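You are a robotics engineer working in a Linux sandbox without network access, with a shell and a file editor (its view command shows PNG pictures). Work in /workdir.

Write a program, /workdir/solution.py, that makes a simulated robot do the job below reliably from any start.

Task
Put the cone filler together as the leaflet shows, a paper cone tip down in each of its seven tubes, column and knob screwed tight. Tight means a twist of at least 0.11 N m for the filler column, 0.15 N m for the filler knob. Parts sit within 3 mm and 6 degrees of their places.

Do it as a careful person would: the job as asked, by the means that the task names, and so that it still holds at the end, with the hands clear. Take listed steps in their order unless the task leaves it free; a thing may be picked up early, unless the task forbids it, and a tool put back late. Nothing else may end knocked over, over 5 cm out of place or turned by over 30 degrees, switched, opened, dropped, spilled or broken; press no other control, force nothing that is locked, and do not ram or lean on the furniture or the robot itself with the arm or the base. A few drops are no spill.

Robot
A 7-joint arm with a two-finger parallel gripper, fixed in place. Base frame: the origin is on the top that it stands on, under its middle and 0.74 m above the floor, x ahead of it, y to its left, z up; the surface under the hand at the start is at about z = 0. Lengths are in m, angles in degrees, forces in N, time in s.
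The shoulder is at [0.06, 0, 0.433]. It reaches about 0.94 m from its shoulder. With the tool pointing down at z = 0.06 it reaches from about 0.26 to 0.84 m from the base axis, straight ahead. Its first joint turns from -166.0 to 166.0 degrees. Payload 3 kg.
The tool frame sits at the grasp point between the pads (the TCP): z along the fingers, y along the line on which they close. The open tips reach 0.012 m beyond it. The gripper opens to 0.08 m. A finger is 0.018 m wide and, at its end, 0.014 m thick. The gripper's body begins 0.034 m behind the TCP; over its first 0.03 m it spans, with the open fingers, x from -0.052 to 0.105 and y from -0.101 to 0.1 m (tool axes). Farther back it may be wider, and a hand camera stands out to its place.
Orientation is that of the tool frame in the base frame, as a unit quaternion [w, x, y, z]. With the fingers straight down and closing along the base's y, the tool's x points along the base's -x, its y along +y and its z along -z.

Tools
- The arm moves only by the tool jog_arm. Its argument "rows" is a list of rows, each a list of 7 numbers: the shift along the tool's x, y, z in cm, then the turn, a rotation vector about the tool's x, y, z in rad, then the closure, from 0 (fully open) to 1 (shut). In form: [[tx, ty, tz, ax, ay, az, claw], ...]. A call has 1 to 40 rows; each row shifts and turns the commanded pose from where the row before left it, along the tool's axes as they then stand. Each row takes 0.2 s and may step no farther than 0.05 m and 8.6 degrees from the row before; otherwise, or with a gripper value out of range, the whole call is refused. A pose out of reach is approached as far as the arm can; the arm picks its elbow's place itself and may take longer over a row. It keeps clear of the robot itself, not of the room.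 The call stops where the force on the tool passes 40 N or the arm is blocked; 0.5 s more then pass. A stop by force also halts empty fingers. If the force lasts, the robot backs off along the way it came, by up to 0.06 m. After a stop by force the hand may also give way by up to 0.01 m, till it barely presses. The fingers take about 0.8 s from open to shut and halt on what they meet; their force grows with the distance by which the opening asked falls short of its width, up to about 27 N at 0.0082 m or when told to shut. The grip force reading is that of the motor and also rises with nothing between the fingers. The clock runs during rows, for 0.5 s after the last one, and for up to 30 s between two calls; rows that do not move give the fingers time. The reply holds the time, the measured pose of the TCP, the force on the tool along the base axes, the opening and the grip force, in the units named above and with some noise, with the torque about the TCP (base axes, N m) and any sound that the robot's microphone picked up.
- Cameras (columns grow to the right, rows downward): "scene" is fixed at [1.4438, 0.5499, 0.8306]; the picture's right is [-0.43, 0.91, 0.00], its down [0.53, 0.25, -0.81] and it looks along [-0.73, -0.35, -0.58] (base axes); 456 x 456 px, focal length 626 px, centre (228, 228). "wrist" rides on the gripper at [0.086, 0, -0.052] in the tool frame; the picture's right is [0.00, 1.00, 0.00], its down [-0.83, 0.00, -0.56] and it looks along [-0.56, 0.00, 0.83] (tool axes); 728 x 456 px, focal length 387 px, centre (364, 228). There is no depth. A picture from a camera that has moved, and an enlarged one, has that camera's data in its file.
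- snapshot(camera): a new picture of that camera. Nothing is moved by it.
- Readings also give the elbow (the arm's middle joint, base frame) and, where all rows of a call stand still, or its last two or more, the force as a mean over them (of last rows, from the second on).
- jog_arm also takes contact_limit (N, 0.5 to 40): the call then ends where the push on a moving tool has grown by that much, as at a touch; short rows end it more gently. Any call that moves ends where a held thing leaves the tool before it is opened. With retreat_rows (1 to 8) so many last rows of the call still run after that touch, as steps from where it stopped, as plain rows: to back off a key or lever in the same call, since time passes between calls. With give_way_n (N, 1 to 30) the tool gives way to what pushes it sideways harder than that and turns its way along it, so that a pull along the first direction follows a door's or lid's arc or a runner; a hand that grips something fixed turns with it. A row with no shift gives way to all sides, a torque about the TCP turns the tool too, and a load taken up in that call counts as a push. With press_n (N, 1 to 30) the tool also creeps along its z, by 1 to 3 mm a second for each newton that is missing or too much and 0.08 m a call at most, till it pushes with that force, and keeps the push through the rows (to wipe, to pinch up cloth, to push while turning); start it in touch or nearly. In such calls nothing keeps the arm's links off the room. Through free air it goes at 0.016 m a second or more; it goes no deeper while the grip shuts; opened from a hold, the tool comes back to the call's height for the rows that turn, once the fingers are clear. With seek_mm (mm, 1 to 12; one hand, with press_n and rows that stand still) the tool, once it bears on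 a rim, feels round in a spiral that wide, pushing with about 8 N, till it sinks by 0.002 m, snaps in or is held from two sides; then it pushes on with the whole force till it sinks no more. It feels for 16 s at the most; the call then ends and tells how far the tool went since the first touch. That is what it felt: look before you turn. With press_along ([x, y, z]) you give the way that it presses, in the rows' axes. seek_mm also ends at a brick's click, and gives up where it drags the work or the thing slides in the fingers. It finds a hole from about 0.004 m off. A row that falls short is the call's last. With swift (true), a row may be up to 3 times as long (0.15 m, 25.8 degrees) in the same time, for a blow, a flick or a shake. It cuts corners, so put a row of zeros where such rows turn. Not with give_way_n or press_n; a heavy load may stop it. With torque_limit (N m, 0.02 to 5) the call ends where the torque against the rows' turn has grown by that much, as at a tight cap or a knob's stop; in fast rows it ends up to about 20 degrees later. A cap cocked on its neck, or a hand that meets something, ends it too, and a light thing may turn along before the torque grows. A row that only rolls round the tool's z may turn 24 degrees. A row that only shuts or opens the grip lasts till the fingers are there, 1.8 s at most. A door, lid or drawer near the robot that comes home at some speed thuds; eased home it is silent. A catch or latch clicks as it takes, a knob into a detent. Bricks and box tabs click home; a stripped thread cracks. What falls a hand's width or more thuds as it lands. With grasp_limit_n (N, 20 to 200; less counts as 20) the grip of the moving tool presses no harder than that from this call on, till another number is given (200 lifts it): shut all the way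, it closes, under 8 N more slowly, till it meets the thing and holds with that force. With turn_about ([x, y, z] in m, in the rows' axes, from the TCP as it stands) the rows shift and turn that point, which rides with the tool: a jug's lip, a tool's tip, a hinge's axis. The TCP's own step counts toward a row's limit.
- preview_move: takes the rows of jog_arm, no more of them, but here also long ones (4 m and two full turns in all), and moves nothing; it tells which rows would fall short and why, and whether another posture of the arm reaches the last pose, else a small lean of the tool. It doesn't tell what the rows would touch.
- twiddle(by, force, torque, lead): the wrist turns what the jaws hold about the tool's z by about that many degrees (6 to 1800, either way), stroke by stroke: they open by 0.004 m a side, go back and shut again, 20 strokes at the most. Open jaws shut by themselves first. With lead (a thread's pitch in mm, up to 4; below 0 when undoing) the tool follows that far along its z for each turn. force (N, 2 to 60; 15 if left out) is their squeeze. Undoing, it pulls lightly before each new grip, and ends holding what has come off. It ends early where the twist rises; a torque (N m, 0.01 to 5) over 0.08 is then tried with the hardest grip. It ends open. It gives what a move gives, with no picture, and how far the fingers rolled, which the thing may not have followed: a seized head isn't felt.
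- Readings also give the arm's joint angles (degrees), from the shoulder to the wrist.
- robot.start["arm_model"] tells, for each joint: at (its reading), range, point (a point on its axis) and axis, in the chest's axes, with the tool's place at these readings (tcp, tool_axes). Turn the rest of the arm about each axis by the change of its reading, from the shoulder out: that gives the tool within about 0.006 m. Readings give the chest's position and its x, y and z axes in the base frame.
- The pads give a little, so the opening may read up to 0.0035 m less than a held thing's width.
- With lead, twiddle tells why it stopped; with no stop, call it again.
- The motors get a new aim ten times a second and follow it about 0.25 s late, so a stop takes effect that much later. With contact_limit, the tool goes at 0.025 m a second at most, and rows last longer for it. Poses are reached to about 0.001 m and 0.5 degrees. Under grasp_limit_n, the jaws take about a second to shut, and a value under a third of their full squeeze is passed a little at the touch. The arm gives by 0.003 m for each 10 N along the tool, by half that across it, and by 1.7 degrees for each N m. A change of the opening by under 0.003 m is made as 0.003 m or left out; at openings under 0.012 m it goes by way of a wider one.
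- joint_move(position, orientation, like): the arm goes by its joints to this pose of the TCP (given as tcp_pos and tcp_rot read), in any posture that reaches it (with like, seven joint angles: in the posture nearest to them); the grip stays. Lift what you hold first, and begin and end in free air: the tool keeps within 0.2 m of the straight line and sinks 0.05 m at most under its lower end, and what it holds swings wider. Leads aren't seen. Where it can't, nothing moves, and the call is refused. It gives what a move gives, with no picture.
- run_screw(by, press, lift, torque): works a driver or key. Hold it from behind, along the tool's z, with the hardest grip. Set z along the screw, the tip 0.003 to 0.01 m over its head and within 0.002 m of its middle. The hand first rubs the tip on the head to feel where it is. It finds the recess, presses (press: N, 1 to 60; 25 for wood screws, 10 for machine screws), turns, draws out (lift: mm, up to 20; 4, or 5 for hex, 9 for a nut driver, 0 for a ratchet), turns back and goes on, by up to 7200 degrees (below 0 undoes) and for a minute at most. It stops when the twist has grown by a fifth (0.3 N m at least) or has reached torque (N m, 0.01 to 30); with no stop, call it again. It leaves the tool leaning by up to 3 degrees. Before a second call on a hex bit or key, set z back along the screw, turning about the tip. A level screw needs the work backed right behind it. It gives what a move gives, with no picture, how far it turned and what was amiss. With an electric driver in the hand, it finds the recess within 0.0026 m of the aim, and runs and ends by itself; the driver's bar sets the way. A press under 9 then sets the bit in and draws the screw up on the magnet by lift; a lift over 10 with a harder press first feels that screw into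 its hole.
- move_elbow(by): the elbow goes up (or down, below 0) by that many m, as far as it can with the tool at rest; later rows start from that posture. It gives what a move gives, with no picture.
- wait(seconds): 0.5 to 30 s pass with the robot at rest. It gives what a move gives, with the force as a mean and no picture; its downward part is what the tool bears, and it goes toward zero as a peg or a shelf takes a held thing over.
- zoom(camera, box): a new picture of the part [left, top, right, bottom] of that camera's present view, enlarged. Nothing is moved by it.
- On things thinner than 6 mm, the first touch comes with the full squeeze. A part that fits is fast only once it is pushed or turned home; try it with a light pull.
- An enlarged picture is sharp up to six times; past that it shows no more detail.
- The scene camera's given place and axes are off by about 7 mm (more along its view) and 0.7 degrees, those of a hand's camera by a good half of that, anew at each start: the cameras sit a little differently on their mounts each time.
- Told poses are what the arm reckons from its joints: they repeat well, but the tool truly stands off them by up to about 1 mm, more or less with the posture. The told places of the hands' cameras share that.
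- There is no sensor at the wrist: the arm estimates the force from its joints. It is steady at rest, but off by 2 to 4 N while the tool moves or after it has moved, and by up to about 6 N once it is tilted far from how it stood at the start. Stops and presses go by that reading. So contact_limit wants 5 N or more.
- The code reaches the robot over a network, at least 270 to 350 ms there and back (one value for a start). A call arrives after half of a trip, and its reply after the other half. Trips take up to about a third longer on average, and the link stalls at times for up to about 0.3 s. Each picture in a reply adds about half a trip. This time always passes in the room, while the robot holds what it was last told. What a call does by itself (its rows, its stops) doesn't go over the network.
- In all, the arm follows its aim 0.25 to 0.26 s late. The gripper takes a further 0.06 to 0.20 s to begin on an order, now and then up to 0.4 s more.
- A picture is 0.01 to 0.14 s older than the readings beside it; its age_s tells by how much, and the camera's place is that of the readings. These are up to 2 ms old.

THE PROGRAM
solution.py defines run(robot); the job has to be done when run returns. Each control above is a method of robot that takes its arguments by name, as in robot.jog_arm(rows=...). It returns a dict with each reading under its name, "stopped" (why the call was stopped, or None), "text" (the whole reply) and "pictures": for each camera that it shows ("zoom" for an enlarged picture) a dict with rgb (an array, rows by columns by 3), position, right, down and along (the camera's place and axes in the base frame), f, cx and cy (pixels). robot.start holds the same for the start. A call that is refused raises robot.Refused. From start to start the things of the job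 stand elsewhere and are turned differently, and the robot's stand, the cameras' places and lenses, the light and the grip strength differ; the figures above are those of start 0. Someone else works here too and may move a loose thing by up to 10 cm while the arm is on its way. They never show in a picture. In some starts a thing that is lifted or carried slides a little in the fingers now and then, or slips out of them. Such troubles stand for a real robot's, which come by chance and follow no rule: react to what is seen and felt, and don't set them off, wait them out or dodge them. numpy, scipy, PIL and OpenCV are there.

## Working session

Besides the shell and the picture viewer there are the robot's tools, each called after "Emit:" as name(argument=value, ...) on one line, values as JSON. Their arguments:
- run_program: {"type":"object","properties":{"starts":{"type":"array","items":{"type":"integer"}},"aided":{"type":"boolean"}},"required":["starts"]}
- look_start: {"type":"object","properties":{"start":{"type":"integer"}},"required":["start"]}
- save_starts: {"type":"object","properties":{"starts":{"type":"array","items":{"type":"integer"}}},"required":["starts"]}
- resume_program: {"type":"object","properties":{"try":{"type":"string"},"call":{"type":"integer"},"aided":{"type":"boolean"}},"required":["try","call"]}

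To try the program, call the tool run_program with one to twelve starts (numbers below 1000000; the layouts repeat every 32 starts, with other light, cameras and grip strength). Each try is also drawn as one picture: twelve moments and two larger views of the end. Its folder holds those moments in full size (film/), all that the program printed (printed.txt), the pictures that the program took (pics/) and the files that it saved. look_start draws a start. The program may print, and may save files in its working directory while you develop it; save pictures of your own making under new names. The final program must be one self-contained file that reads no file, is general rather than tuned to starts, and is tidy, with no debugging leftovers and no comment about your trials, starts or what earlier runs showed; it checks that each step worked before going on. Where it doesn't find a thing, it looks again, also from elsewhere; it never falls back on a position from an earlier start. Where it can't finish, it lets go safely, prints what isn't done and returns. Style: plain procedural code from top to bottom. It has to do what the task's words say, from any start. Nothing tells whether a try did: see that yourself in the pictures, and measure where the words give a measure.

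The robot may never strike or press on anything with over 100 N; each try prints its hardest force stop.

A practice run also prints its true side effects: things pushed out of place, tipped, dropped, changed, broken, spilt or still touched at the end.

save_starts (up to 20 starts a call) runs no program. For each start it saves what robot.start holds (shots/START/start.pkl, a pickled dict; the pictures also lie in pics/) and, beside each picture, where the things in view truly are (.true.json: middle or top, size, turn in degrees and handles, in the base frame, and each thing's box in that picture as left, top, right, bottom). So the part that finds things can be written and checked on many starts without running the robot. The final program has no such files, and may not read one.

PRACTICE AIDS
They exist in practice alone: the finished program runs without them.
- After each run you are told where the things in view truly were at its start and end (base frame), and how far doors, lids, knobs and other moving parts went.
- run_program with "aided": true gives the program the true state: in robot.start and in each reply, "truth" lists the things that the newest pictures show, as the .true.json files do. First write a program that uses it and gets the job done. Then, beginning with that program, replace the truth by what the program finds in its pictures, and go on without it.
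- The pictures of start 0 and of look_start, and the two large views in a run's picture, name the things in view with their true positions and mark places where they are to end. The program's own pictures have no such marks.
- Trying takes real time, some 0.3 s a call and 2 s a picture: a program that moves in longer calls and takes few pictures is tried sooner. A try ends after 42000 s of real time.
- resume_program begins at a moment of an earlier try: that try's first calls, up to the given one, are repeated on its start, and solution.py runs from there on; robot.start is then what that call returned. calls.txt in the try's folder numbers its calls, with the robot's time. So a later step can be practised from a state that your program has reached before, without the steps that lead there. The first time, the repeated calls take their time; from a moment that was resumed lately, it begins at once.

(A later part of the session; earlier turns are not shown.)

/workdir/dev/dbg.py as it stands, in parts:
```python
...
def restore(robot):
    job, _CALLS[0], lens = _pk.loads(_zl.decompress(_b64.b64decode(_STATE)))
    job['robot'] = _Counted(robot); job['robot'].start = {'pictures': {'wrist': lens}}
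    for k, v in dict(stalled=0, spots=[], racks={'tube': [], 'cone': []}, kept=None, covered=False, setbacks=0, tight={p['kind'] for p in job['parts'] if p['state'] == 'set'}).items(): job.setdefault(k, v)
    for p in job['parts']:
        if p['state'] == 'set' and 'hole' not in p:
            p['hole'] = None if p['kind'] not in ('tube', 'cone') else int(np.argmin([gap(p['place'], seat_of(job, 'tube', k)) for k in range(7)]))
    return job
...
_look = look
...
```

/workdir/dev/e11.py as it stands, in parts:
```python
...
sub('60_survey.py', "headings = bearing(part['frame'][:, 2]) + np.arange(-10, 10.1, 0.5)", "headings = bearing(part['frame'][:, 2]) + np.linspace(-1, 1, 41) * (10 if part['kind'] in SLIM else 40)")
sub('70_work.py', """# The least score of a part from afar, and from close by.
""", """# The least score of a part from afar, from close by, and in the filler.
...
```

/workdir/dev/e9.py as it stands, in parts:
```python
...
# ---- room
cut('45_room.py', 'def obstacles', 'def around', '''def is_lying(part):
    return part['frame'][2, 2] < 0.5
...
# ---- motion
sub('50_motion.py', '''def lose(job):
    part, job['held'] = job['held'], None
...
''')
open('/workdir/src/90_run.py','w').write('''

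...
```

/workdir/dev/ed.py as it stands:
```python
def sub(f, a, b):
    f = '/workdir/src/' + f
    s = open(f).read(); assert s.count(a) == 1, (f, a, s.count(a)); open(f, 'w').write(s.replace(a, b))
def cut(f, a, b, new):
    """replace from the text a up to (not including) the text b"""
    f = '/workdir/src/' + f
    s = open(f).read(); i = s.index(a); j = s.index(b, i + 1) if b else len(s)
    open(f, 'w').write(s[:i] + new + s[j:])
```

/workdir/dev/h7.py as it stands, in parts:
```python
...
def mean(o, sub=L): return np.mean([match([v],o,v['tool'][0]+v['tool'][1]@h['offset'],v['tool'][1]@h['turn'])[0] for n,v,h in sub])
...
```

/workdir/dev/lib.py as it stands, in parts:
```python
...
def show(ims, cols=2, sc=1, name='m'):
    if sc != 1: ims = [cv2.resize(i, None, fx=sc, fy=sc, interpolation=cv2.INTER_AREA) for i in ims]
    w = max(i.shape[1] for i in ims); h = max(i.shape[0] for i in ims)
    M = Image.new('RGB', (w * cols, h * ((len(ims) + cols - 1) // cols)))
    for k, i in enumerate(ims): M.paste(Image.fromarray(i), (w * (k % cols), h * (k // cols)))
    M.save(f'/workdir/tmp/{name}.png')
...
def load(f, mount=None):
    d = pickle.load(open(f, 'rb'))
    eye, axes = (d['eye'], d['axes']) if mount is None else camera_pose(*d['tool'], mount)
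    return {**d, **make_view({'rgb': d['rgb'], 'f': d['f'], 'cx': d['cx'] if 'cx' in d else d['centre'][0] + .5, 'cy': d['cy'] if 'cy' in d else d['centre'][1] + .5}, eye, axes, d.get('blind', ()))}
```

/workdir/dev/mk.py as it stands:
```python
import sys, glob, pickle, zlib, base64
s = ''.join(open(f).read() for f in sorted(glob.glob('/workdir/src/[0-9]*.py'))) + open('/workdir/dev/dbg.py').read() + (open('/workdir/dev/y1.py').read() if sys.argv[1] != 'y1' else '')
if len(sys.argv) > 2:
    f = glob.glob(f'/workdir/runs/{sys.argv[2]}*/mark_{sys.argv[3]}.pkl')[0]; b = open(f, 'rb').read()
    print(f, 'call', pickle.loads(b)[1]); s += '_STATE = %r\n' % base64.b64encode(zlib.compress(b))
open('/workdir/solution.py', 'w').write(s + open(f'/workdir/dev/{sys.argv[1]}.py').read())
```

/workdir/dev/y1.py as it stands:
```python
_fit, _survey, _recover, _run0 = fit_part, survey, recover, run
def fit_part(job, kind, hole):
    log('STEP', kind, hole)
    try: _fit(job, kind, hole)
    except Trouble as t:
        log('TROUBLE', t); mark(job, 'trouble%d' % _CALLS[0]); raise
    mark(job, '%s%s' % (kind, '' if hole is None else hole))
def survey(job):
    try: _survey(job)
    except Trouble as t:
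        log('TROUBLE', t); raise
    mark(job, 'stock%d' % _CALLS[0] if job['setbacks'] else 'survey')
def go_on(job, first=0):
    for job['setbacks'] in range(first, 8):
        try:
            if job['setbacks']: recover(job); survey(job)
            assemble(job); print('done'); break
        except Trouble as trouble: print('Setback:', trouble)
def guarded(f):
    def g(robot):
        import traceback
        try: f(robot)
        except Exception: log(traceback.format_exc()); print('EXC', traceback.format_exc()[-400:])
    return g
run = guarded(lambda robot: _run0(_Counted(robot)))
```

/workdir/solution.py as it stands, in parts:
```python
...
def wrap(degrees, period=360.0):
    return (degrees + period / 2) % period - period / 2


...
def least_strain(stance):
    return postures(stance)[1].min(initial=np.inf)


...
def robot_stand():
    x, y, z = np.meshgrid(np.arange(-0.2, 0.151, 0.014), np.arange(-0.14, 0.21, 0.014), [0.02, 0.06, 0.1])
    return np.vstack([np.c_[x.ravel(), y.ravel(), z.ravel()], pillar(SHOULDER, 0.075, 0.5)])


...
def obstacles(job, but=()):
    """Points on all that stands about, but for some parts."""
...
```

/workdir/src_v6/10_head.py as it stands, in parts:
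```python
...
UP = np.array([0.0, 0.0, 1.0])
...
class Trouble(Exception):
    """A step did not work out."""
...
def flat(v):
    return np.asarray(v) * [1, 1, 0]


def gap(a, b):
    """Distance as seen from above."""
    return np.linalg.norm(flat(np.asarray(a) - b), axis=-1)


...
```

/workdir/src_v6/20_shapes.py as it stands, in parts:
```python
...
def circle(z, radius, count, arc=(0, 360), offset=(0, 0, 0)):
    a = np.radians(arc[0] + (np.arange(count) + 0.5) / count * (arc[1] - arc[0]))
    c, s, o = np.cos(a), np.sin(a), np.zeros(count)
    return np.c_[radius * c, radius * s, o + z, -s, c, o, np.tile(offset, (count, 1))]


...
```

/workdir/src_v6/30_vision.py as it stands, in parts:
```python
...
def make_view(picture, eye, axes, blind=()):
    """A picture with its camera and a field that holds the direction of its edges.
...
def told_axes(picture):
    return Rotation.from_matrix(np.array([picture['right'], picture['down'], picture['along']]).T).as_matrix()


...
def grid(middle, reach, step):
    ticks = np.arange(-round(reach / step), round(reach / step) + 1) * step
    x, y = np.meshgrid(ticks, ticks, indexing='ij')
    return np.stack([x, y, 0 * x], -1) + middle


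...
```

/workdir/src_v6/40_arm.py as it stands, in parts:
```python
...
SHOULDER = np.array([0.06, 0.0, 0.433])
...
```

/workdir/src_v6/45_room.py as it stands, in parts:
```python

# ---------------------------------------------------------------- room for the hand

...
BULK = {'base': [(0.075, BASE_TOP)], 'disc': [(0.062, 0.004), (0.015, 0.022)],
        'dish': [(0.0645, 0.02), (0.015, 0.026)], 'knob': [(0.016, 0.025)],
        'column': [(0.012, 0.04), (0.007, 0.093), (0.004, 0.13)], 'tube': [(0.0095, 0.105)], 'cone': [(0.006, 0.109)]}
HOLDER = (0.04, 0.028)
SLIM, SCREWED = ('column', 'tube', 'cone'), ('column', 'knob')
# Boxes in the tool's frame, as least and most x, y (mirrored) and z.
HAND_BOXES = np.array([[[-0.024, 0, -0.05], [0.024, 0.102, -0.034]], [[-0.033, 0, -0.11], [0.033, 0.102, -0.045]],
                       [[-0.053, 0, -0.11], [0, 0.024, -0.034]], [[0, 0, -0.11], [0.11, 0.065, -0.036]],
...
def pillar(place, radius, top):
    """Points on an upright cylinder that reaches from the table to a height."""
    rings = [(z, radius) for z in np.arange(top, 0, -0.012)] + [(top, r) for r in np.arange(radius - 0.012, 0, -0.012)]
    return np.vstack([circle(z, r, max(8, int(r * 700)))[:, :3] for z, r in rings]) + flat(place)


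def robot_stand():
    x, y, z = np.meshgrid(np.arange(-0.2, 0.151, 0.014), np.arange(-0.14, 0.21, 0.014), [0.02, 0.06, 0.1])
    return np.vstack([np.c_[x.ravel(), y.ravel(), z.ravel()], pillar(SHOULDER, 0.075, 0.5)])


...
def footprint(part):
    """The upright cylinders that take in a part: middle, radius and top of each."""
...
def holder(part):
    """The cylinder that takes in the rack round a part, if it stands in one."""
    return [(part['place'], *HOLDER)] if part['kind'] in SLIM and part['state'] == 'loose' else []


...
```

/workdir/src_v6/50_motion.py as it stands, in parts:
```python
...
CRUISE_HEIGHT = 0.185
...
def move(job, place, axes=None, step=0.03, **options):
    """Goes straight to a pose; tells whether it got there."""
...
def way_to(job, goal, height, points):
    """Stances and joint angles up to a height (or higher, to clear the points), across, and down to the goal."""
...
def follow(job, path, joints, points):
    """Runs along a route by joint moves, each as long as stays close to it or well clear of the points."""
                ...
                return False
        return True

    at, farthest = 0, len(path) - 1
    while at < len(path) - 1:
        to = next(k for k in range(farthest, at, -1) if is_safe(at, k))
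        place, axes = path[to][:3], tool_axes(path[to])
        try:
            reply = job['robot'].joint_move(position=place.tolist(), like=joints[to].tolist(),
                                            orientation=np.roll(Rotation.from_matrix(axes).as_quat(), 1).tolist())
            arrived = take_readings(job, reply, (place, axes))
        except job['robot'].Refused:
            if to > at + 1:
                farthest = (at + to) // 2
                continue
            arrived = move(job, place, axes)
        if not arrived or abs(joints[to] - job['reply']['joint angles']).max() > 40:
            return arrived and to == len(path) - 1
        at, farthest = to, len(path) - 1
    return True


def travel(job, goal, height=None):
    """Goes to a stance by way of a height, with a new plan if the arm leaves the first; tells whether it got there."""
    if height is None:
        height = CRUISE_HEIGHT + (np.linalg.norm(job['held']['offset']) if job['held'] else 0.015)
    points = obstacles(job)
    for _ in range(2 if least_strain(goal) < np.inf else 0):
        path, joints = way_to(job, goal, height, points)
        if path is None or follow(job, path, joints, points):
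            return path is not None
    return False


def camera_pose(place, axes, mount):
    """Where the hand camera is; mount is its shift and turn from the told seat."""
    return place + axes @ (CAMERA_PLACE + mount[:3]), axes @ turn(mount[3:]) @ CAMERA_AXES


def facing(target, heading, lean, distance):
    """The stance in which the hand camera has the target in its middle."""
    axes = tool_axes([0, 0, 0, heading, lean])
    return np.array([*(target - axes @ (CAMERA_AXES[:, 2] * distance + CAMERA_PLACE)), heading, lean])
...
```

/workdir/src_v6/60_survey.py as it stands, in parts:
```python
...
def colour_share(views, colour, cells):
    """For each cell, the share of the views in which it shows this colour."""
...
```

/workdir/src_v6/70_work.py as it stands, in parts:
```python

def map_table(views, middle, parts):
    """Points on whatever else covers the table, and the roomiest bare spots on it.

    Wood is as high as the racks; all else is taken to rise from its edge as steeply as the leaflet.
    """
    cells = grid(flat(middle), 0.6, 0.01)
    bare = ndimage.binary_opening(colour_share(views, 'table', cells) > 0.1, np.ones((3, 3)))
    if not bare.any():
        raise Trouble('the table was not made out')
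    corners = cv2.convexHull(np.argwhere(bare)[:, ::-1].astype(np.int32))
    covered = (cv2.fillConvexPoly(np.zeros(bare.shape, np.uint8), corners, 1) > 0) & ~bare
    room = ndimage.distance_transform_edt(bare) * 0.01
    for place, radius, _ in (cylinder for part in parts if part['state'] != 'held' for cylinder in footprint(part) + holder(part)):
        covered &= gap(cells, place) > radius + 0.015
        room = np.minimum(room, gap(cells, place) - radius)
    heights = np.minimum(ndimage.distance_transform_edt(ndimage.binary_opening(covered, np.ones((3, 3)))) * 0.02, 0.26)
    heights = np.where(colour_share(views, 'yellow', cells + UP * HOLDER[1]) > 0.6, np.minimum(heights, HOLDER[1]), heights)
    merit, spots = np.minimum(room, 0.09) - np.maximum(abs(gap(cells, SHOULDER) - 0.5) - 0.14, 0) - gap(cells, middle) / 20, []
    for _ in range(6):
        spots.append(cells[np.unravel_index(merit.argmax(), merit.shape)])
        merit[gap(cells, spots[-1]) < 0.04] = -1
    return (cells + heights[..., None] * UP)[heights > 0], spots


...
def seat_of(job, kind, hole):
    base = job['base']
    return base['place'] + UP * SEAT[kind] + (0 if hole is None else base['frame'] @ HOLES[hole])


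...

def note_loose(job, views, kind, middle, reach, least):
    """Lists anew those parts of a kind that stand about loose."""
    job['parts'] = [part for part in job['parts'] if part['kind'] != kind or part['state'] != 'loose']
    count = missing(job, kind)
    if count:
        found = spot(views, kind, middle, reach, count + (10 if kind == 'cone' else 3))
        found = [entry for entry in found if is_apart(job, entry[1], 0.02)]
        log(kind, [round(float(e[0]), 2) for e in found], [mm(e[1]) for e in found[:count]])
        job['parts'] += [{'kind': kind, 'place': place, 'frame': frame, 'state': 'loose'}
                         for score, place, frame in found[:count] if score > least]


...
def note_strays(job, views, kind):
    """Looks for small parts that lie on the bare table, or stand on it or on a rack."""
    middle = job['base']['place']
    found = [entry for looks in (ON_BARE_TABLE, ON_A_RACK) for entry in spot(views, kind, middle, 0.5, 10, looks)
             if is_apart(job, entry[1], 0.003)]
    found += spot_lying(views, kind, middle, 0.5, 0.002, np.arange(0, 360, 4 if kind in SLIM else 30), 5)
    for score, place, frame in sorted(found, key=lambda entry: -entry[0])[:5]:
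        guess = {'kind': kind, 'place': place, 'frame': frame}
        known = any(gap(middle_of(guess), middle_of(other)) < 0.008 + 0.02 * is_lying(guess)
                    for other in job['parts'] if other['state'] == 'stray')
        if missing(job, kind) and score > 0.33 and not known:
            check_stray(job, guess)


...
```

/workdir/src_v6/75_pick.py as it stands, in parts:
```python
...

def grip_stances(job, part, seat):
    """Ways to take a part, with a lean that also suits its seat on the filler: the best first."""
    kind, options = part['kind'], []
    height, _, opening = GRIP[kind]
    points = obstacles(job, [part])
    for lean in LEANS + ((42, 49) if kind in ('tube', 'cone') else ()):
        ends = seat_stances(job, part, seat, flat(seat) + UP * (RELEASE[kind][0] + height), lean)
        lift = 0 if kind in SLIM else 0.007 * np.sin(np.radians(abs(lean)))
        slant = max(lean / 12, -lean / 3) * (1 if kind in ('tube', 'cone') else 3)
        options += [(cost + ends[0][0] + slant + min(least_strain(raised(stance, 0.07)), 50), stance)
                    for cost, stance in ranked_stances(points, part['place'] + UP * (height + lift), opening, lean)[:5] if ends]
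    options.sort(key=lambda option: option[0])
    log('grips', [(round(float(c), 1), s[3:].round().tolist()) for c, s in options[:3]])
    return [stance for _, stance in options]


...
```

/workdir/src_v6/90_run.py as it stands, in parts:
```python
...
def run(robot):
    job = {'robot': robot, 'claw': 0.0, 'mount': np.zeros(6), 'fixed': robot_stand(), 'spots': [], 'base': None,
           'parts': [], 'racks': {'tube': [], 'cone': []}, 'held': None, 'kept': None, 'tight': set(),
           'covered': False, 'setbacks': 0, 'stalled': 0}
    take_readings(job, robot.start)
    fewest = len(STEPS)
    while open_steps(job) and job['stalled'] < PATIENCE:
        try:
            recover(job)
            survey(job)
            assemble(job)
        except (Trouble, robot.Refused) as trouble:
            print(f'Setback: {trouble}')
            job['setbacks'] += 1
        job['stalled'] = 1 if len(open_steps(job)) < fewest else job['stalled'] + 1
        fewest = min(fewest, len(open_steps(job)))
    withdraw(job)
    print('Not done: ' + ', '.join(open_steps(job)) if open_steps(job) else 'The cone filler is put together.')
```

```bash
cd /workdir/dev; python3 - <<'E'
from ed import *
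cut('70_work.py','def map_table','# ------','''def depth_behind(mask):
    """For each cell of a square grid, over how many cells the mask covers the line to it from the grid's middle."""
    middle = (len(mask) - 1) / 2
    offsets = np.indices(mask.shape) - middle
    hits = [ndimage.map_coordinates(mask, middle + offsets * share, order=0) for share in np.linspace(0, 1, 100)]
    return np.mean(hits, 0) * np.hypot(*offsets)


def map_table(views, middle, parts):
    """Points on whatever else covers the table, and the roomiest bare spots near the filler.

    Wood is as high as the racks. All else is taken to rise like the leaflet, from the edge that faces the filler.
    """
    cells, square = grid(flat(middle), 0.6, 0.01), np.ones((3, 3))
    bare = ndimage.binary_opening(colour_share(views, 'table', cells) > 0.1, square)
    if not bare.any():
        raise Trouble('the table was not made out')
    corners = cv2.convexHull(np.argwhere(bare)[:, ::-1].astype(np.int32))
    covered = (cv2.fillConvexPoly(np.zeros(bare.shape, np.uint8), corners, 1) > 0) & ~bare
    covered &= ((cells < STAND[0]) | (cells > STAND[1])).any(2)
    room = ndimage.distance_transform_edt(bare) * 0.01
    for place, radius, _ in (cylinder for part in parts if part['state'] != 'held' for cylinder in footprint(part) + holder(part)):
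        covered &= gap(cells, place) > radius + 0.015
        room = np.minimum(room, gap(cells, place) - radius)
    covered, wood = ndimage.binary_opening(covered, square), colour_share(views, 'yellow', cells + UP * HOLDER[1]) > 0.6
    depth = depth_behind(ndimage.binary_opening(covered & ~wood, square)) * 0.01
    heights = covered * np.where(wood, HOLDER[1], np.clip(2 * depth, HOLDER[1], 0.28))
    merit = np.minimum(room, 0.09) - np.maximum(abs(gap(cells, SHOULDER) - 0.5) - 0.14, 0) - gap(cells, middle) / 20
    merit[(gap(cells, middle) > 0.22) | (depth > 0.03)], spots = -1, []
    for _ in range(6):
        spots.append(cells[np.unravel_index(merit.argmax(), merit.shape)])
        merit[gap(cells, spots[-1]) < 0.04] = -1
    return (cells + heights[..., None] * UP)[covered], spots


''')
sub('45_room.py','''    x, y, z = np.meshgrid(np.arange(-0.2, 0.151, 0.014), np.arange(-0.14, 0.21, 0.014), [0.02, 0.06, 0.1])
''','''    x, y, z = np.meshgrid(*(np.linspace(low, high, count) for low, high, count in zip(*STAND, (26, 25, 4))))
''')
sub('45_room.py','''HOLDER = (0.04, 0.028)
''','''HOLDER = (0.04, 0.028)
# Opposite corners of the plate that the robot stands on.
STAND = np.array([[-0.2, -0.14, -0.02], [0.15, 0.196, 0.1]])
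''')
sub('70_work.py','''def note_loose(''','''def is_walled_off(job, place):
    """Whether a place lies on or behind something tall, as seen from the filler."""
    tall = job['fixed'][job['fixed'][:, 2] > 0.08]
    return gap(np.linspace(job['base']['place'], place, 30)[:, None], tall).min() < 0.02


def note_loose(''')
sub('70_work.py','''    for score, place, frame in sorted(found, key=lambda entry: -entry[0])[:5]:
''','''    found = [entry for entry in found if not is_walled_off(job, entry[1])]
    for score, place, frame in sorted(found, key=lambda entry: -entry[0])[:5]:
''')
sub('50_motion.py','''            arrived = move(job, place, axes)
''','''            arrived = move(job, place, axes)
        if 'force' in str(job['reply']['stopped']) or 'outside' in str(job['reply']['stopped']):
            job['bumps'] = np.vstack([job['bumps'], pillar(path[-1][:3], 0.03, job['place'][2])])
            raise Trouble('the arm met something')
''') if 0 else None
E
grep -h 'NOT' ../runs/0[34]*/log.txt | grep ' join ' | sed 's/.* NOT//' | cut -c1-70 | sed 's/[0-9]\+/N/g' | sort | uniq -c | sort -rn | head -20
cat > m1.py <<'E'
from lib import *
import lib, re
from multiprocessing import Pool
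old={'log':log,'mm':mm}
for f in sorted(glob.glob('/workdir/src_v6/[0-9]*.py')): exec(compile(open(f).read(), f, 'exec'),old)
runs={}
for d in sorted(glob.glob('/workdir/runs/04[1-8]_*')):
    if glob.glob(d+'/mark_survey.pkl'): runs.setdefault(int(d.split('start')[1])%32,d)
def f(item):
    k,d=item
    job=pickle.load(open(d+'/mark_survey.pkl','rb'))[0]
    views=[load(f'{d}/{i:03d}_look.pkl',job['mount']) for i in range(12)]
    p=sorted(glob.glob(d+'/pics/*_scene.json'))[1]; pic=json.load(open(p)); pic['rgb']=np.array(Image.open(p[:-4]+'png').convert('RGB'))
    views.append(make_view(pic,np.array(pic['position']),told_axes(pic)))
    out=[]
    for M in (old,vars(lib)):
        cl,sp=M['map_table'](views,job['base']['place'],job['parts']); job['fixed']=np.vstack([cl,M['robot_stand']()]); job['spots']=sp
        out.append([tuple(M['grip_stances'](job,q,seat_of(job,q['kind'],0 if q['kind'] in('tube','cone') else None))[0][3:].round()) for q in job['parts'] if q['kind']!='base'])
    diff=[(q['kind'],np.array(a).tolist(),np.array(b).tolist()) for q,a,b in zip([q for q in job['parts'] if q['kind']!='base'],*out) if a!=b]
    im=np.zeros((300,300,3),np.uint8); b=job['base']['place']; P=lambda p:(int(150-(p-b)[1]*240),int(150-(p-b)[0]*240))
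    for p in sorted(job['fixed'],key=lambda p:p[2]): cv2.circle(im,P(p),1,(int(min(255,60+p[2]*700)),)*3,-1)
    for q in job['parts']: cv2.circle(im,P(q['place']),max(2,int(BULK[q['kind']][0][0]*240)),(255,200,0),1)
    for s in job['spots']: cv2.circle(im,P(s),3,(0,255,0),-1)
    cv2.putText(im,str(k),(5,15),0,.5,(255,0,0))
    return k,diff,im,[is_walled_off(job,q['place']) for q in job['parts']]
R=Pool(4).map(f,sorted(runs.items()))
for k,diff,im,w in R: print(k,diff,sum(w))
show([r[2] for r in R],4)
E
head -c 400 $(ls ../runs/041_start1/pics/*_scene.json | sed -n 2p); echo; python3 m1.py
```

```text
      6  the force on the tool passed its limit at N N (the readings are fro
      2  the force on the tool passed its limit at N N (the readings are from
      2  the arm was blocked (forearm on something outside); the commanded pos
      1  the arm was blocked; the commanded pose is now the measured one
{"position": [0.5506, -1.1183, 1.1629], "right": [0.8078, 0.5894, 0.0], "down": [0.4796, -0.6574, -0.5812], "along": [-0.3426, 0.4695, -0.8137], "f": 626.4, "cx": 228.0, "cy": 228.0, "age_s": 0.07}
0 [] 0
1 [] 0
2 [] 0
3 [] 0
4 [] 0
5 [] 0
6 [] 0
7 [] 0
8 [] 0
9 [] 0
10 [] 0
11 [] 0
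12 [] 1
13 [] 0
14 [] 0
15 [] 0
```

View /workdir/tmp/m.png

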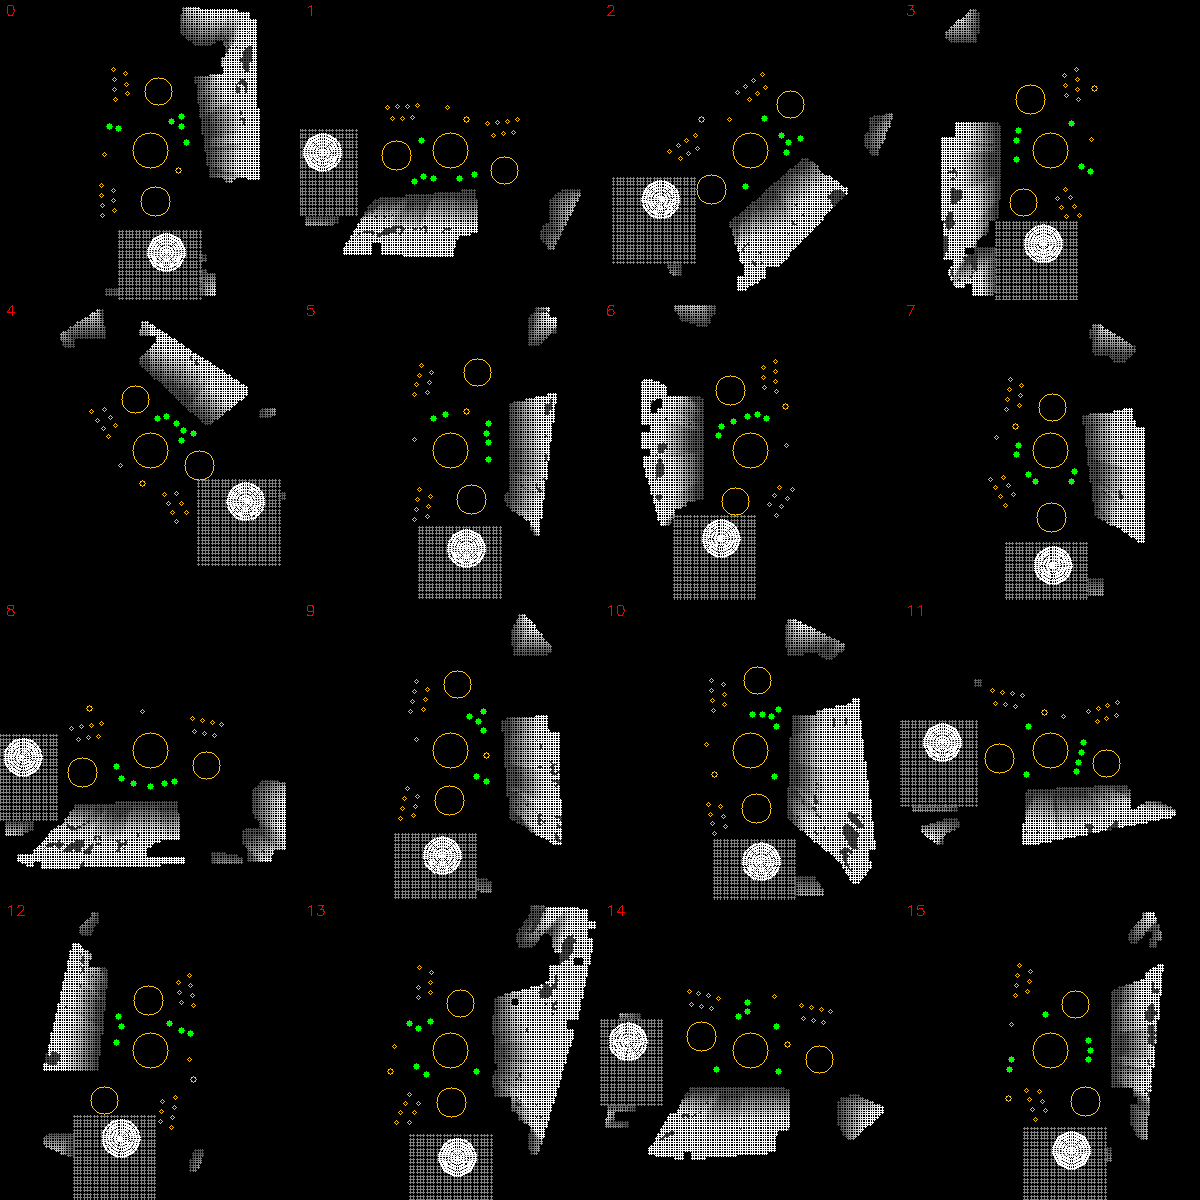

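```bash
cd /workdir/dev; python3 - <<'E'
from ed import *
sub('70_work.py',"job['fixed'][:, 2] > 0.08]","job['fixed'][:, 2] > 0.11]")
cut('50_motion.py','def travel(','def camera_pose','''def travel(job, goal, height=None):
    """Goes to a stance by way of a height, with a new plan if the arm leaves the first; tells whether it got there.

    Where the arm meets something on its way, that stance and those like it are barred from then on.
    """
    if height is None:
        height = CRUISE_HEIGHT + (np.linalg.norm(job['held']['offset']) if job['held'] else 0.015)
    points = obstacles(job)
    for _ in range(2 if least_strain(goal) < np.inf else 0):
        if any(gap(goal[:3], other[:3]) < 0.03 and abs(wrap(goal[3] - other[3])) < 45 for other in job['barred']):
            break
        path, joints = way_to(job, goal, height, points)
        if path is None or follow(job, path, joints, points):
            return path is not None
        if job['reply']['stopped']:
            job['barred'].append(goal)
    return False


''')
sub('90_run.py','''    job = {'robot': robot, 'claw': 0.0, 'mount': np.zeros(6), 'fixed': robot_stand(), 'spots': [], 'base': None,
           'parts': [], 'racks': {'tube': [], 'cone': []}, 'held': None, 'kept': None, 'tight': set(),
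''','''    job = {'robot': robot, 'claw': 0.0, 'mount': np.zeros(6), 'fixed': robot_stand(), 'spots': [], 'barred': [],
           'base': None, 'parts': [], 'racks': {'tube': [], 'cone': []}, 'held': None, 'kept': None, 'tight': set(),
''')
E
sed -i "s/dict(stalled=0, /dict(barred=[], stalled=0, /" dbg.py; cd ..; grep '^stray knob\|^sight\|^GOT\|^DROP\|^HAVE\|^cheapest' runs/048_start12/log.txt | cut -c1-110 | sed -n 4,60p;  python3 dev/mk.py y5; python3 -c "import ast;ast.parse(open('solution.py').read())"
```

```text
GOT 4 stalled 0
cheapest [(0.8, [0.53, -0.0, 0.05, -36.01, 45.91]), (0.9, [0.53, -0.0, 0.05, -48.01, 45.91])]
DROP knob [447.6, 29.9, 35.6]
stray knob 0.47 [499.4, -7.1, 12.5] False
stray knob 0.93 [502.9, -6.1, 12.8] -1
HAVE [('stray', -89, [0.503, -0.006])] 0 0
cheapest [(422.8, [0.5, -0.01, 0.02, -0.79, 42.0]), (1709.6, [0.5, -0.01, 0.02, 179.21, -22.0])]
cheapest [(555.1, [0.5, -0.01, 0.02, -0.79, 30.0]), (555.3, [0.5, -0.01, 0.01, -0.79, 0.0])]
stray knob 0.45 [506.8, -7.2, 12.5] False
stray knob 0.94 [503.1, -6.2, 12.8] -1
HAVE [('stray', -89, [0.503, -0.006])] 0 0
cheapest [(401.9, [0.5, -0.01, 0.02, -0.8, 42.0]), (1809.3, [0.5, -0.01, 0.02, 179.2, -22.0])]
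cheapest [(6.4, [0.5, -0.01, 0.01, -0.8, 0.0]), (6.4, [0.5, -0.01, 0.01, 179.2, 0.0])]
cheapest [(16.8, [0.54, -0.2, 0.01, 89.2, 0.0]), (18.5, [0.51, -0.25, 0.01, 89.2, 0.0])]
cheapest [(12.3, [0.54, -0.2, 0.02, 88.86, 42.0]), (5281.5, [0.54, -0.2, 0.02, 268.86, -22.0])]
cheapest [(2.5, [0.29, -0.31, 0.02, 66.33, -22.0]), (2.7, [0.29, -0.31, 0.02, 78.33, -22.0])]
sight knob 0.32 [-13.5, -14.9, -0.0] [275.7, -322.1, -0.0]
stray knob 0.38 [282.5, -315.8, 12.5] False
stray knob 0.35 [282.3, -319.6, 12.8] -55
stray knob 0.78 [279.9, -321.6, 15.7] 65
HAVE [('stray', 0, [0.275, -0.333])] 0 0
cheapest [(37462.3, [0.28, -0.32, 0.02, 245.0, -22.0]), (4844748.0, [0.28, -0.32, 0.02, 65.0, 42.0])]
cheapest [(1.2, [0.28, -0.32, 0.01, 65.0, 0.0]), (1.2, [0.28, -0.32, 0.02, 65.0, -15.0])]
cheapest [(22.0, [0.53, -0.0, 0.01, -25.0, 0.0]), (73.3, [0.51, -0.24, 0.01, 65.0, 0.0])]
cheapest [(3.4, [0.53, -0.0, 0.02, -24.79, 42.0]), (2806.5, [0.53, -0.0, 0.02, 155.21, -22.0])]
cheapest [(7.8, [0.5, -0.29, 0.02, 98.48, -22.0]), (12.3, [0.47, 0.02, 0.02, 146.79, -22.0])]
sight knob 0.92 [-0.8, 4.2, -0.0] [497.9, -287.3, -0.0]
sight knob 0.91 [0.4, -0.6, 0.0] [498.3, -287.9, 0.0]
GOT 3 stalled 3
cheapest [(0.7, [0.53, -0.0, 0.05, -36.01, 38.49]), (0.8, [0.53, -0.0, 0.05, -48.01, 38.49])]
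DROP knob [519.3, 9.2, 33.9]
stray knob 0.48 [558.7, -59.7, 12.5] False
stray knob 0.94 [555.1, -58.6, 12.8] -7
HAVE [('stray', -89, [0.555, -0.059])] 0 0
cheapest [(2380.8, [0.56, -0.06, 0.02, -6.75, 42.0]), (6500.8, [0.56, -0.06, 0.02, 173.25, -22.0])]
cheapest [(1.7, [0.56, -0.06, 0.01, -6.75, 0.0]), (1.9, [0.56, -0.06, 0.01, 173.25, 0.0])]
cheapest [(14.8, [0.51, -0.25, 0.01, -96.75, 0.0]), (40.7, [0.54, -0.2, 0.01, 83.25, 0.0])]
cheapest [(289.6, [0.51, -0.25, 0.02, 92.45, -22.0]), (290.1, [0.51, -0.25, 0.02, -87.55, 42.0])]
stray knob 0.46 [504.2, -248.7, 12.5] False
stray knob 0.94 [507.8, -249.7, 12.8] -29
HAVE [('stray', -89, [0.508, -0.25])] 0 0
cheapest [(60616.6, [0.51, -0.25, 0.02, 150.85, -22.0]), (219570.1, [0.51, -0.25, 0.02, -29.15, 42.0])]
cheapest [(1.2, [0.51, -0.25, 0.01, -29.15, 0.0]), (1.8, [0.51, -0.25, 0.02, -29.15, 15.0])]
cheapest [(38.7, [0.54, -0.0, 0.01, -29.15, 0.0]), (46.1, [0.29, -0.31, 0.01, -119.15, 0.0])]
cheapest [(4.5, [0.54, -0.0, 0.02, -29.98, 42.0]), (2047.0, [0.54, -0.0, 0.02, 150.02, -22.0])]
cheapest [(2.5, [0.29, -0.31, 0.02, 66.33, -22.0]), (2.7, [0.29, -0.31, 0.02, 78.33, -22.0])]
sight knob 0.48 [-16.2, -13.3, -0.0] [273.0, -320.7, -0.0]
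stray knob 0.37 [284.7, -315.8, 12.5] False
stray knob 0.35 [284.9, -320.6, 12.8] -55
stray knob 0.79 [282.0, -321.6, 15.7] 70
HAVE [('stray', 0, [0.278, -0.333])] 0 0
cheapest [(8862.6, [0.28, -0.32, 0.02, 250.0, -22.0]), (8359507.9, [0.28, -0.32, 0.02, 70.0, 42.0])]
cheapest [(1.1, [0.28, -0.32, 0.02, 70.0, -15.0]), (1.2, [0.28, -0.32, 0.01, 70.0, 0.0])]
cheapest [(25.1, [0.54, -0.0, 0.02, -20.0, -15.0]), (79.2, [0.51, -0.24, 0.02, 70.0, -15.0])]
cheapest [(8.4, [0.54, -0.0, 0.02, -20.22, 42.0]), (2647.1, [0.54, -0.0, 0.02, 159.78, -22.0])]
cheapest [(6.6, [0.58, 0.01, 0.02, 37.09, -22.0]), (7.8, [0.5, -0.29, 0.02, 98.48, -22.0])]
sight knob 0.94 [1.6, 1.3, 0.0] [577.8, 10.3, 0.0]
```

Emit:
run_program(starts=[34,3,11], aided=true)

```text
start 34: the program ran to its end; ended at 870 s after 443 calls; force stops 0; side effects: none; picture: runs/049_start34/film.png
truly, at the start (base frame, m): filler base middle [0.267, -0.371, 0.017], turned -137.0 degrees; guide disc middle [0.455, -0.541, 0.011], turned -10.0 degrees; cone tube middle [0.581, -0.422, 0.059], turned 127.0 degrees; paper cone middle [0.328, -0.144, 0.061], turned 121.0 degrees; cone tube middle [0.556, -0.388, 0.059], turned 127.0 degrees; paper cone middle [0.306, -0.108, 0.061], turned 121.0 degrees; cone tube middle [0.531, -0.355, 0.059], turned 127.0 degrees; paper cone middle [0.284, -0.072, 0.061], turned 121.0 degrees; cone tube middle [0.505, -0.321, 0.059], turned 127.0 degrees; paper cone middle [0.262, -0.036, 0.061], turned 121.0 degrees; cone tube middle [0.529, -0.435, 0.059], turned 127.0 degrees; paper cone middle [0.274, -0.152, 0.061], turned 121.0 degrees; cone tube middle [0.503, -0.402, 0.059], turned 127.0 degrees; paper cone middle [0.252, -0.116, 0.061],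 turned 121.0 degrees; cone tube middle [0.478, -0.368, 0.059], turned 127.0 degrees; paper cone middle [0.231, -0.08, 0.061], turned 121.0 degrees
truly, at the end (base frame, m): filler base middle [0.267, -0.371, 0.017], turned -137.0 degrees; guide disc middle [0.455, -0.541, 0.011], turned -10.0 degrees; cone tube middle [0.581, -0.422, 0.059], turned 127.0 degrees; paper cone middle [0.328, -0.144, 0.061], turned 121.0 degrees; cone tube middle [0.556, -0.388, 0.059], turned 127.0 degrees; paper cone middle [0.306, -0.108, 0.061], turned 121.0 degrees; cone tube middle [0.531, -0.355, 0.059], turned 127.0 degrees; paper cone middle [0.284, -0.072, 0.061], turned 121.0 degrees; cone tube middle [0.505, -0.321, 0.059], turned 127.0 degrees; paper cone middle [0.262, -0.036, 0.061], turned 121.0 degrees; cone tube middle [0.529, -0.435, 0.059], turned 127.0 degrees; paper cone middle [0.274, -0.152, 0.061], turned 121.0 degrees; cone tube middle [0.503, -0.402, 0.059], turned 127.0 degrees; paper cone middle [0.252, -0.116, 0.061], turned 121.0 degrees; cone tube middle [0.478, -0.368, 0.059], turned 127.0 degrees; paper cone middle [0.231, -0.08, 0.061], turned 121.0 degrees
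Setback: the knob dropped
Setback: the knob is not where it was
Setback: the knob dropped
Setback: the knob dropped
Setback: the knob is not where it was
Setback: the knob dropped
Not done: column, disc, tube 1, tube 2, tube 3, tube 4, tube 5, tube 6, tube 7, cone 1, cone 2, cone 3, cone 4, cone 5, cone 6, cone 7, dish, knob

start 3: the program ran to its end; ended at 1535 s after 748 calls; force stops 0; side effects: none; picture: runs/049_start3/film.png
truly, at the start (base frame, m): filler base middle [0.451, -0.028, 0.017], turned 56.0 degrees; guide disc middle [0.235, 0.085, 0.011], turned -85.0 degrees; cone tube middle [0.177, -0.152, 0.059], turned 27.0 degrees; paper cone middle [0.661, -0.146, 0.061], turned 3.0 degrees; cone tube middle [0.215, -0.132, 0.059], turned 27.0 degrees; paper cone middle [0.703, -0.144, 0.061], turned 3.0 degrees; cone tube middle [0.252, -0.113, 0.059], turned 27.0 degrees; paper cone middle [0.745, -0.142, 0.061], turned 3.0 degrees; cone tube middle [0.289, -0.094, 0.059], turned 27.0 degrees; paper cone middle [0.787, -0.139, 0.061], turned 3.0 degrees; cone tube middle [0.173, -0.097, 0.059], turned 27.0 degrees; paper cone middle [0.679, -0.095, 0.061], turned 3.0 degrees; cone tube middle [0.21, -0.078, 0.059], turned 27.0 degrees; paper cone middle [0.721, -0.093, 0.061], turned 3.0 degrees; cone tube middle [0.248, -0.059, 0.059], turned 27.0 degrees; paper cone middle [0.763, -0.091, 0.061], turned 3.0 degrees
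truly, at the end (base frame, m): filler base middle [0.507, -0.079, 0.017], turned 55.0 degrees; guide disc middle [0.235, 0.085, 0.011], turned -85.0 degrees; cone tube middle [0.177, -0.152, 0.059], turned 27.0 degrees; paper cone middle [0.661, -0.146, 0.061], turned 3.0 degrees; cone tube middle [0.215, -0.132, 0.059], turned 27.0 degrees; paper cone middle [0.703, -0.144, 0.061], turned 3.0 degrees; cone tube middle [0.252, -0.113, 0.059], turned 27.0 degrees; paper cone middle [0.745, -0.142, 0.061], turned 3.0 degrees; cone tube middle [0.289, -0.094, 0.059], turned 27.0 degrees; paper cone middle [0.787, -0.139, 0.061], turned 3.0 degrees; cone tube middle [0.173, -0.097, 0.059], turned 27.0 degrees; paper cone middle [0.679, -0.095, 0.061], turned 3.0 degrees; cone tube middle [0.21, -0.078, 0.059], turned 27.0 degrees; paper cone middle [0.721, -0.093, 0.061], turned 3.0 degrees; cone tube middle [0.248, -0.059, 0.059], turned 27.0 degrees; paper cone middle [0.763, -0.091, 0.061], turned 3.0 degrees
Setback: the knob dropped
Setback: the knob is out of reach
Setback: the knob slipped out of the fingers
Setback: no knob was found
Setback: the knob is not where it was
Setback: the knob dropped
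Setback: the knob dropped
Setback: the knob is not where it was
Setback: the knob dropped
Setback: the knob slipped out of the fingers
Setback: the knob is out of reach
Setback: the knob is out of reach
Setback: the knob is out of reach
Setback: the knob is out of reach
Not done: column, disc, tube 1, tube 2, tube 3, tube 4, tube 5, tube 6, tube 7, cone 1, cone 2, cone 3, cone 4, cone 5, cone 6, cone 7, dish, knob

start 11: the program ran to its end; ended at 889 s after 435 calls; force stops 0; side effects: none; picture: runs/049_start11/film.png
truly, at the start (base frame, m): filler base middle [0.028, -0.448, 0.017], turned 82.0 degrees; guide disc middle [-0.027, -0.682, 0.011], turned 88.0 degrees; cone tube middle [0.226, -0.729, 0.059], turned 108.0 degrees; paper cone middle [0.257, -0.333, 0.061], turned 81.0 degrees; cone tube middle [0.213, -0.689, 0.059], turned 108.0 degrees; paper cone middle [0.264, -0.291, 0.061], turned 81.0 degrees; cone tube middle [0.2, -0.65, 0.059], turned 108.0 degrees; paper cone middle [0.27, -0.25, 0.061], turned 81.0 degrees; cone tube middle [0.187, -0.61, 0.059], turned 108.0 degrees; paper cone middle [0.277, -0.208, 0.061], turned 81.0 degrees; cone tube middle [0.172, -0.725, 0.059], turned 108.0 degrees; paper cone middle [0.211, -0.304, 0.061], turned 81.0 degrees; cone tube middle [0.159, -0.685, 0.059], turned 108.0 degrees; paper cone middle [0.218, -0.262, 0.061], turned 81.0 degrees; cone tube middle [0.146, -0.645, 0.059], turned 108.0 degrees; paper cone middle [0.224, -0.221, 0.061], turned 81.0 degrees
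truly, at the end (base frame, m): filler base middle [0.028, -0.448, 0.017], turned 82.0 degrees; guide disc middle [-0.027, -0.682, 0.011], turned 88.0 degrees; cone tube middle [0.226, -0.729, 0.059], turned 108.0 degrees; paper cone middle [0.257, -0.333, 0.061], turned 81.0 degrees; cone tube middle [0.213, -0.689, 0.059], turned 108.0 degrees; paper cone middle [0.264, -0.291, 0.061], turned 81.0 degrees; cone tube middle [0.2, -0.65, 0.059], turned 108.0 degrees; paper cone middle [0.27, -0.25, 0.061], turned 81.0 degrees; cone tube middle [0.187, -0.61, 0.059], turned 108.0 degrees; paper cone middle [0.277, -0.208, 0.061], turned 81.0 degrees; cone tube middle [0.172, -0.725, 0.059], turned 108.0 degrees; paper cone middle [0.211, -0.304, 0.061], turned 81.0 degrees; cone tube middle [0.159, -0.685, 0.059], turned 108.0 degrees; paper cone middle [0.218, -0.262, 0.061], turned 81.0 degrees; cone tube middle [0.146, -0.645, 0.059], turned 108.0 degrees; paper cone middle [0.224, -0.221, 0.061], turned 81.0 degrees
Setback: the knob dropped
Setback: the knob is not where it was
Setback: the knob dropped
Setback: the knob dropped
Setback: the knob is out of reach
Setback: the knob is out of reach
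Setback: the knob is out of reach
Setback: the knob is out of reach
Setback: the knob is out of reach
Not done: column, disc, tube 1, tube 2, tube 3, tube 4, tube 5, tube 6, tube 7, cone 1, cone 2, cone 3, cone 4, cone 5, cone 6, cone 7, dish, knob
```

```bash
cd /workdir; for s in 3 11; do echo == $s; grep '^filler\|^GOT\|^DROP\|^HAVE\|^cheapest\|LOST' runs/049_start$s/log.txt | cut -c1-110 | awk '{k=substr($0,1,4); if(k=="chea"){last=$0} else {if(last!="")print last; last=""; print}}' | head -64; done
```

```text
== 3
HAVE [('loose', 90, [0.705, -0.212])] 0 0
GOT 4 stalled 0
cheapest [(0.9, [0.51, 0.11, 0.05, -33.94, 45.89]), (0.9, [0.51, 0.11, 0.05, -21.94, 45.89])]
DROP knob [497.5, 118.7, 35.7]
filler 0.97 [0.2, 0.4, -1.5] 0.1
HAVE [('stray', 0, [0.511, 0.128])] 0 0
cheapest [(205.0, [0.53, 0.12, 0.02, -25.0, 30.0]), (752.0, [0.53, 0.12, 0.01, 155.0, 0.0])]
filler 0.97 [0.2, 0.5, -1.4] 0.1
HAVE [('stray', 0, [0.511, 0.127])] 0 0
cheapest [(4.0, [0.53, 0.12, 0.02, -25.0, 42.0]), (2350.7, [0.53, 0.12, 0.02, 155.0, -22.0])]
  #123 LOST t257 [527.8, 119.2, 51.5] 0.0 stopped in row 4: the held thing left the tool; the commanded pose i
filler 0.97 [-0.0, 0.2, -1.3] 0.1
HAVE [] 0 0
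filler 0.97 [0.2, 0.2, -1.1] 0.1
HAVE [('stray', 21, [0.533, 0.142])] 0 0
cheapest [(2.4, [0.37, -0.19, 0.02, -103.0, 42.0]), (2.9, [0.37, -0.19, 0.02, -115.0, 42.0])]
filler 0.97 [56.2, -50.9, -1.3] -0.1
HAVE [('stray', 0, [0.354, -0.178])] 0 0
cheapest [(1.3, [0.4, 0.06, 0.02, -1.57, 42.0]), (1.3, [0.4, 0.06, 0.02, -13.57, 42.0])]
GOT 3 stalled 5
cheapest [(0.3, [0.44, 0.07, 0.05, -1.18, 43.29]), (0.3, [0.44, 0.07, 0.05, 10.82, 43.29])]
DROP knob [423.9, 69.7, 35.9]
filler 0.97 [0.1, 0.2, -1.6] -0.0
HAVE [('stray', 0, [0.425, 0.05])] 0 0
cheapest [(2.0, [0.37, -0.19, 0.02, 88.56, -22.0]), (2.1, [0.37, -0.19, 0.02, 76.56, -22.0])]
GOT 2 stalled 1
cheapest [(0.7, [0.52, 0.11, 0.05, -22.23, 47.21]), (0.8, [0.52, 0.11, 0.05, -34.23, 47.21])]
DROP knob [515.3, 64.0, 36.4]
filler 0.97 [0.0, -0.0, -1.2] -0.1
HAVE [('stray', -89, [0.574, 0.122])] 0 0
cheapest [(1.5, [0.43, 0.07, 0.02, -24.9, 42.0]), (1.6, [0.43, 0.07, 0.02, 11.1, 42.0])]
filler 0.97 [-0.2, 0.2, -0.7] -0.1
HAVE [('stray', 0, [0.454, 0.064])] 1 0
cheapest [(1.7, [0.53, 0.12, 0.02, -21.36, 42.0]), (1.7, [0.53, 0.12, 0.02, -33.36, 42.0])]
GOT 1 stalled 2
cheapest [(0.6, [0.53, 0.12, 0.05, -9.36, 38.86]), (0.6, [0.53, 0.12, 0.05, -21.36, 38.86])]
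DROP knob [515.9, 124.3, 34.0]
filler 0.97 [-0.0, 0.2, -1.2] -0.0
HAVE [('stray', 0, [0.563, 0.149])] 0 0
cheapest [(2.6, [0.42, 0.06, 0.01, 195.0, 0.0]), (3.1, [0.43, 0.1, 0.01, 165.0, 0.0])]
  #598 LOST t1203 [432.6, 70.1, 196.7] 0.0 the held thing left the tool; the commanded pose is now the measure
filler 0.97 [0.0, 0.1, -1.5] -0.1
HAVE [('stray', 21, [0.804, 0.241])] 0 0
cheapest [(inf, [0.81, 0.22, 0.01, -75.0, 0.0]), (inf, [0.81, 0.22, 0.02, -75.0, 15.0])]
filler 0.97 [0.2, 0.2, -1.2] -0.0
HAVE [('stray', 21, [0.804, 0.241])] 1 0
cheapest [(inf, [0.81, 0.22, 0.01, -75.0, 0.0]), (inf, [0.81, 0.22, 0.02, -75.0, 15.0])]
filler 0.97 [0.0, -0.0, -1.6] -0.0
HAVE [('stray', 21, [0.804, 0.241])] 0 0
cheapest [(inf, [0.81, 0.22, 0.01, -75.0, 0.0]), (inf, [0.81, 0.22, 0.02, -75.0, 15.0])]
filler 0.97 [0.0, 0.1, -1.4] -0.0
HAVE [('stray', 21, [0.804, 0.241])] 0 0
== 11
HAVE [('loose', 90, [0.185, -0.426])] 0 0
GOT 4 stalled 0
cheapest [(1.2, [-0.06, -0.56, 0.05, -42.21, 40.19]), (1.3, [0.06, -0.59, 0.05, -150.07, 40.19])]
DROP knob [69.2, -579.0, 34.5]
filler 0.94 [-0.5, 0.5, -0.2] 0.0
HAVE [('stray', -89, [-0.002, -0.595])] 0 0
cheapest [(4.7, [0.07, -0.58, 0.02, 6.93, -22.0]), (6.1, [-0.06, -0.55, 0.02, -210.43, -22.0])]
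filler 0.94 [-0.8, 0.6, -0.2] -0.0
HAVE [('stray', 21, [0.042, -0.572])] 0 0
cheapest [(4.4, [-0.06, -0.56, 0.02, -210.21, -22.0]), (7.4, [-0.06, -0.56, 0.02, -198.21, -22.0])]
GOT 3 stalled 2
cheapest [(1.3, [-0.06, -0.56, 0.05, -42.21, 48.07]), (1.5, [-0.06, -0.56, 0.05, -30.21, 48.07])]
DROP knob [-74.4, -552.8, 36.0]
filler 0.93 [-0.2, 0.4, 0.1] 0.0
HAVE [('stray', 0, [0.025, -0.581])] 0 0
cheapest [(6.1, [-0.06, -0.55, 0.02, -210.43, -22.0]), (32.2, [-0.06, -0.55, 0.02, -198.43, -22.0])]
GOT 2 stalled 1
cheapest [(1.5, [-0.06, -0.55, 0.05, -30.43, 45.78]), (1.6, [-0.06, -0.55, 0.05, -42.43, 45.78])]
DROP knob [-73.2, -540.1, 35.7]
filler 0.92 [-0.3, 0.4, -0.1] 0.0
HAVE [('stray', 21, [-0.08, -0.551])] 0 0
cheapest [(821.2, [-0.08, -0.57, 0.02, -75.0, -15.0]), (821.8, [-0.08, -0.57, 0.02, 105.0, 15.0])]
filler 0.93 [-0.7, 0.5, -0.6] -0.0
HAVE [('stray', 21, [-0.08, -0.552])] 0 0
cheapest [(793.6, [-0.08, -0.57, 0.02, 105.0, 15.0]), (876.1, [-0.08, -0.57, 0.01, -75.0, 0.0])]
filler 0.93 [-0.8, 0.5, -0.2] 0.0
HAVE [('stray', 21, [-0.08, -0.55])] 0 0
cheapest [(664.5, [-0.08, -0.57, 0.02, -75.0, -15.0]), (665.2, [-0.08, -0.57, 0.02, 105.0, 15.0])]
filler 0.93 [-0.8, 0.3, -0.2] -0.2
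HAVE [('stray', 21, [-0.08, -0.551])] 0 0
cheapest [(727.1, [-0.08, -0.57, 0.02, -75.0, -15.0]), (727.7, [-0.08, -0.57, 0.02, 105.0, 15.0])]
filler 0.93 [-0.7, 0.5, -0.4] -0.0
HAVE [('stray', 21, [-0.081, -0.551])] 0 0
```

```bash
cd /workdir; cat dev/y2.py; python3 dev/mk.py y2; python3 -c "import ast;ast.parse(open('solution.py').read())"
```

```text
_put = put_in
_DROPS = {}
def put_in(job, seat):
    kind = job['held']['kind']
    n = _DROPS[kind] = _DROPS.get(kind, 0) + 1
    if n == DROP_AT.get(kind):
        rng = np.random.default_rng(int(abs(job['base']['place'][0]) * 1e6) + len(kind) + SEED)
        h, share = rng.uniform(0.02, 0.14), rng.uniform(0.05, 0.5)
        if share: h = 0.14
        for s in way_up(stance_of(*job['aim']), job['aim'][0][2] + h)[1:]: move(job, s[:3])
        if share: move(job, job['aim'][0] + flat(seat - job['aim'][0]) * share)
        log('DROP', kind, round(h, 3), round(share, 2), mm(held_pose(job)[0]))
        part = job['held']; job['held'] = None
        set_jaws(job, 0.03)
        lose(job, part, 'was dropped on purpose')
    return _put(job, seat)
DROP_AT, SEED = {"tube": 2, "cone": 3}, 1
```

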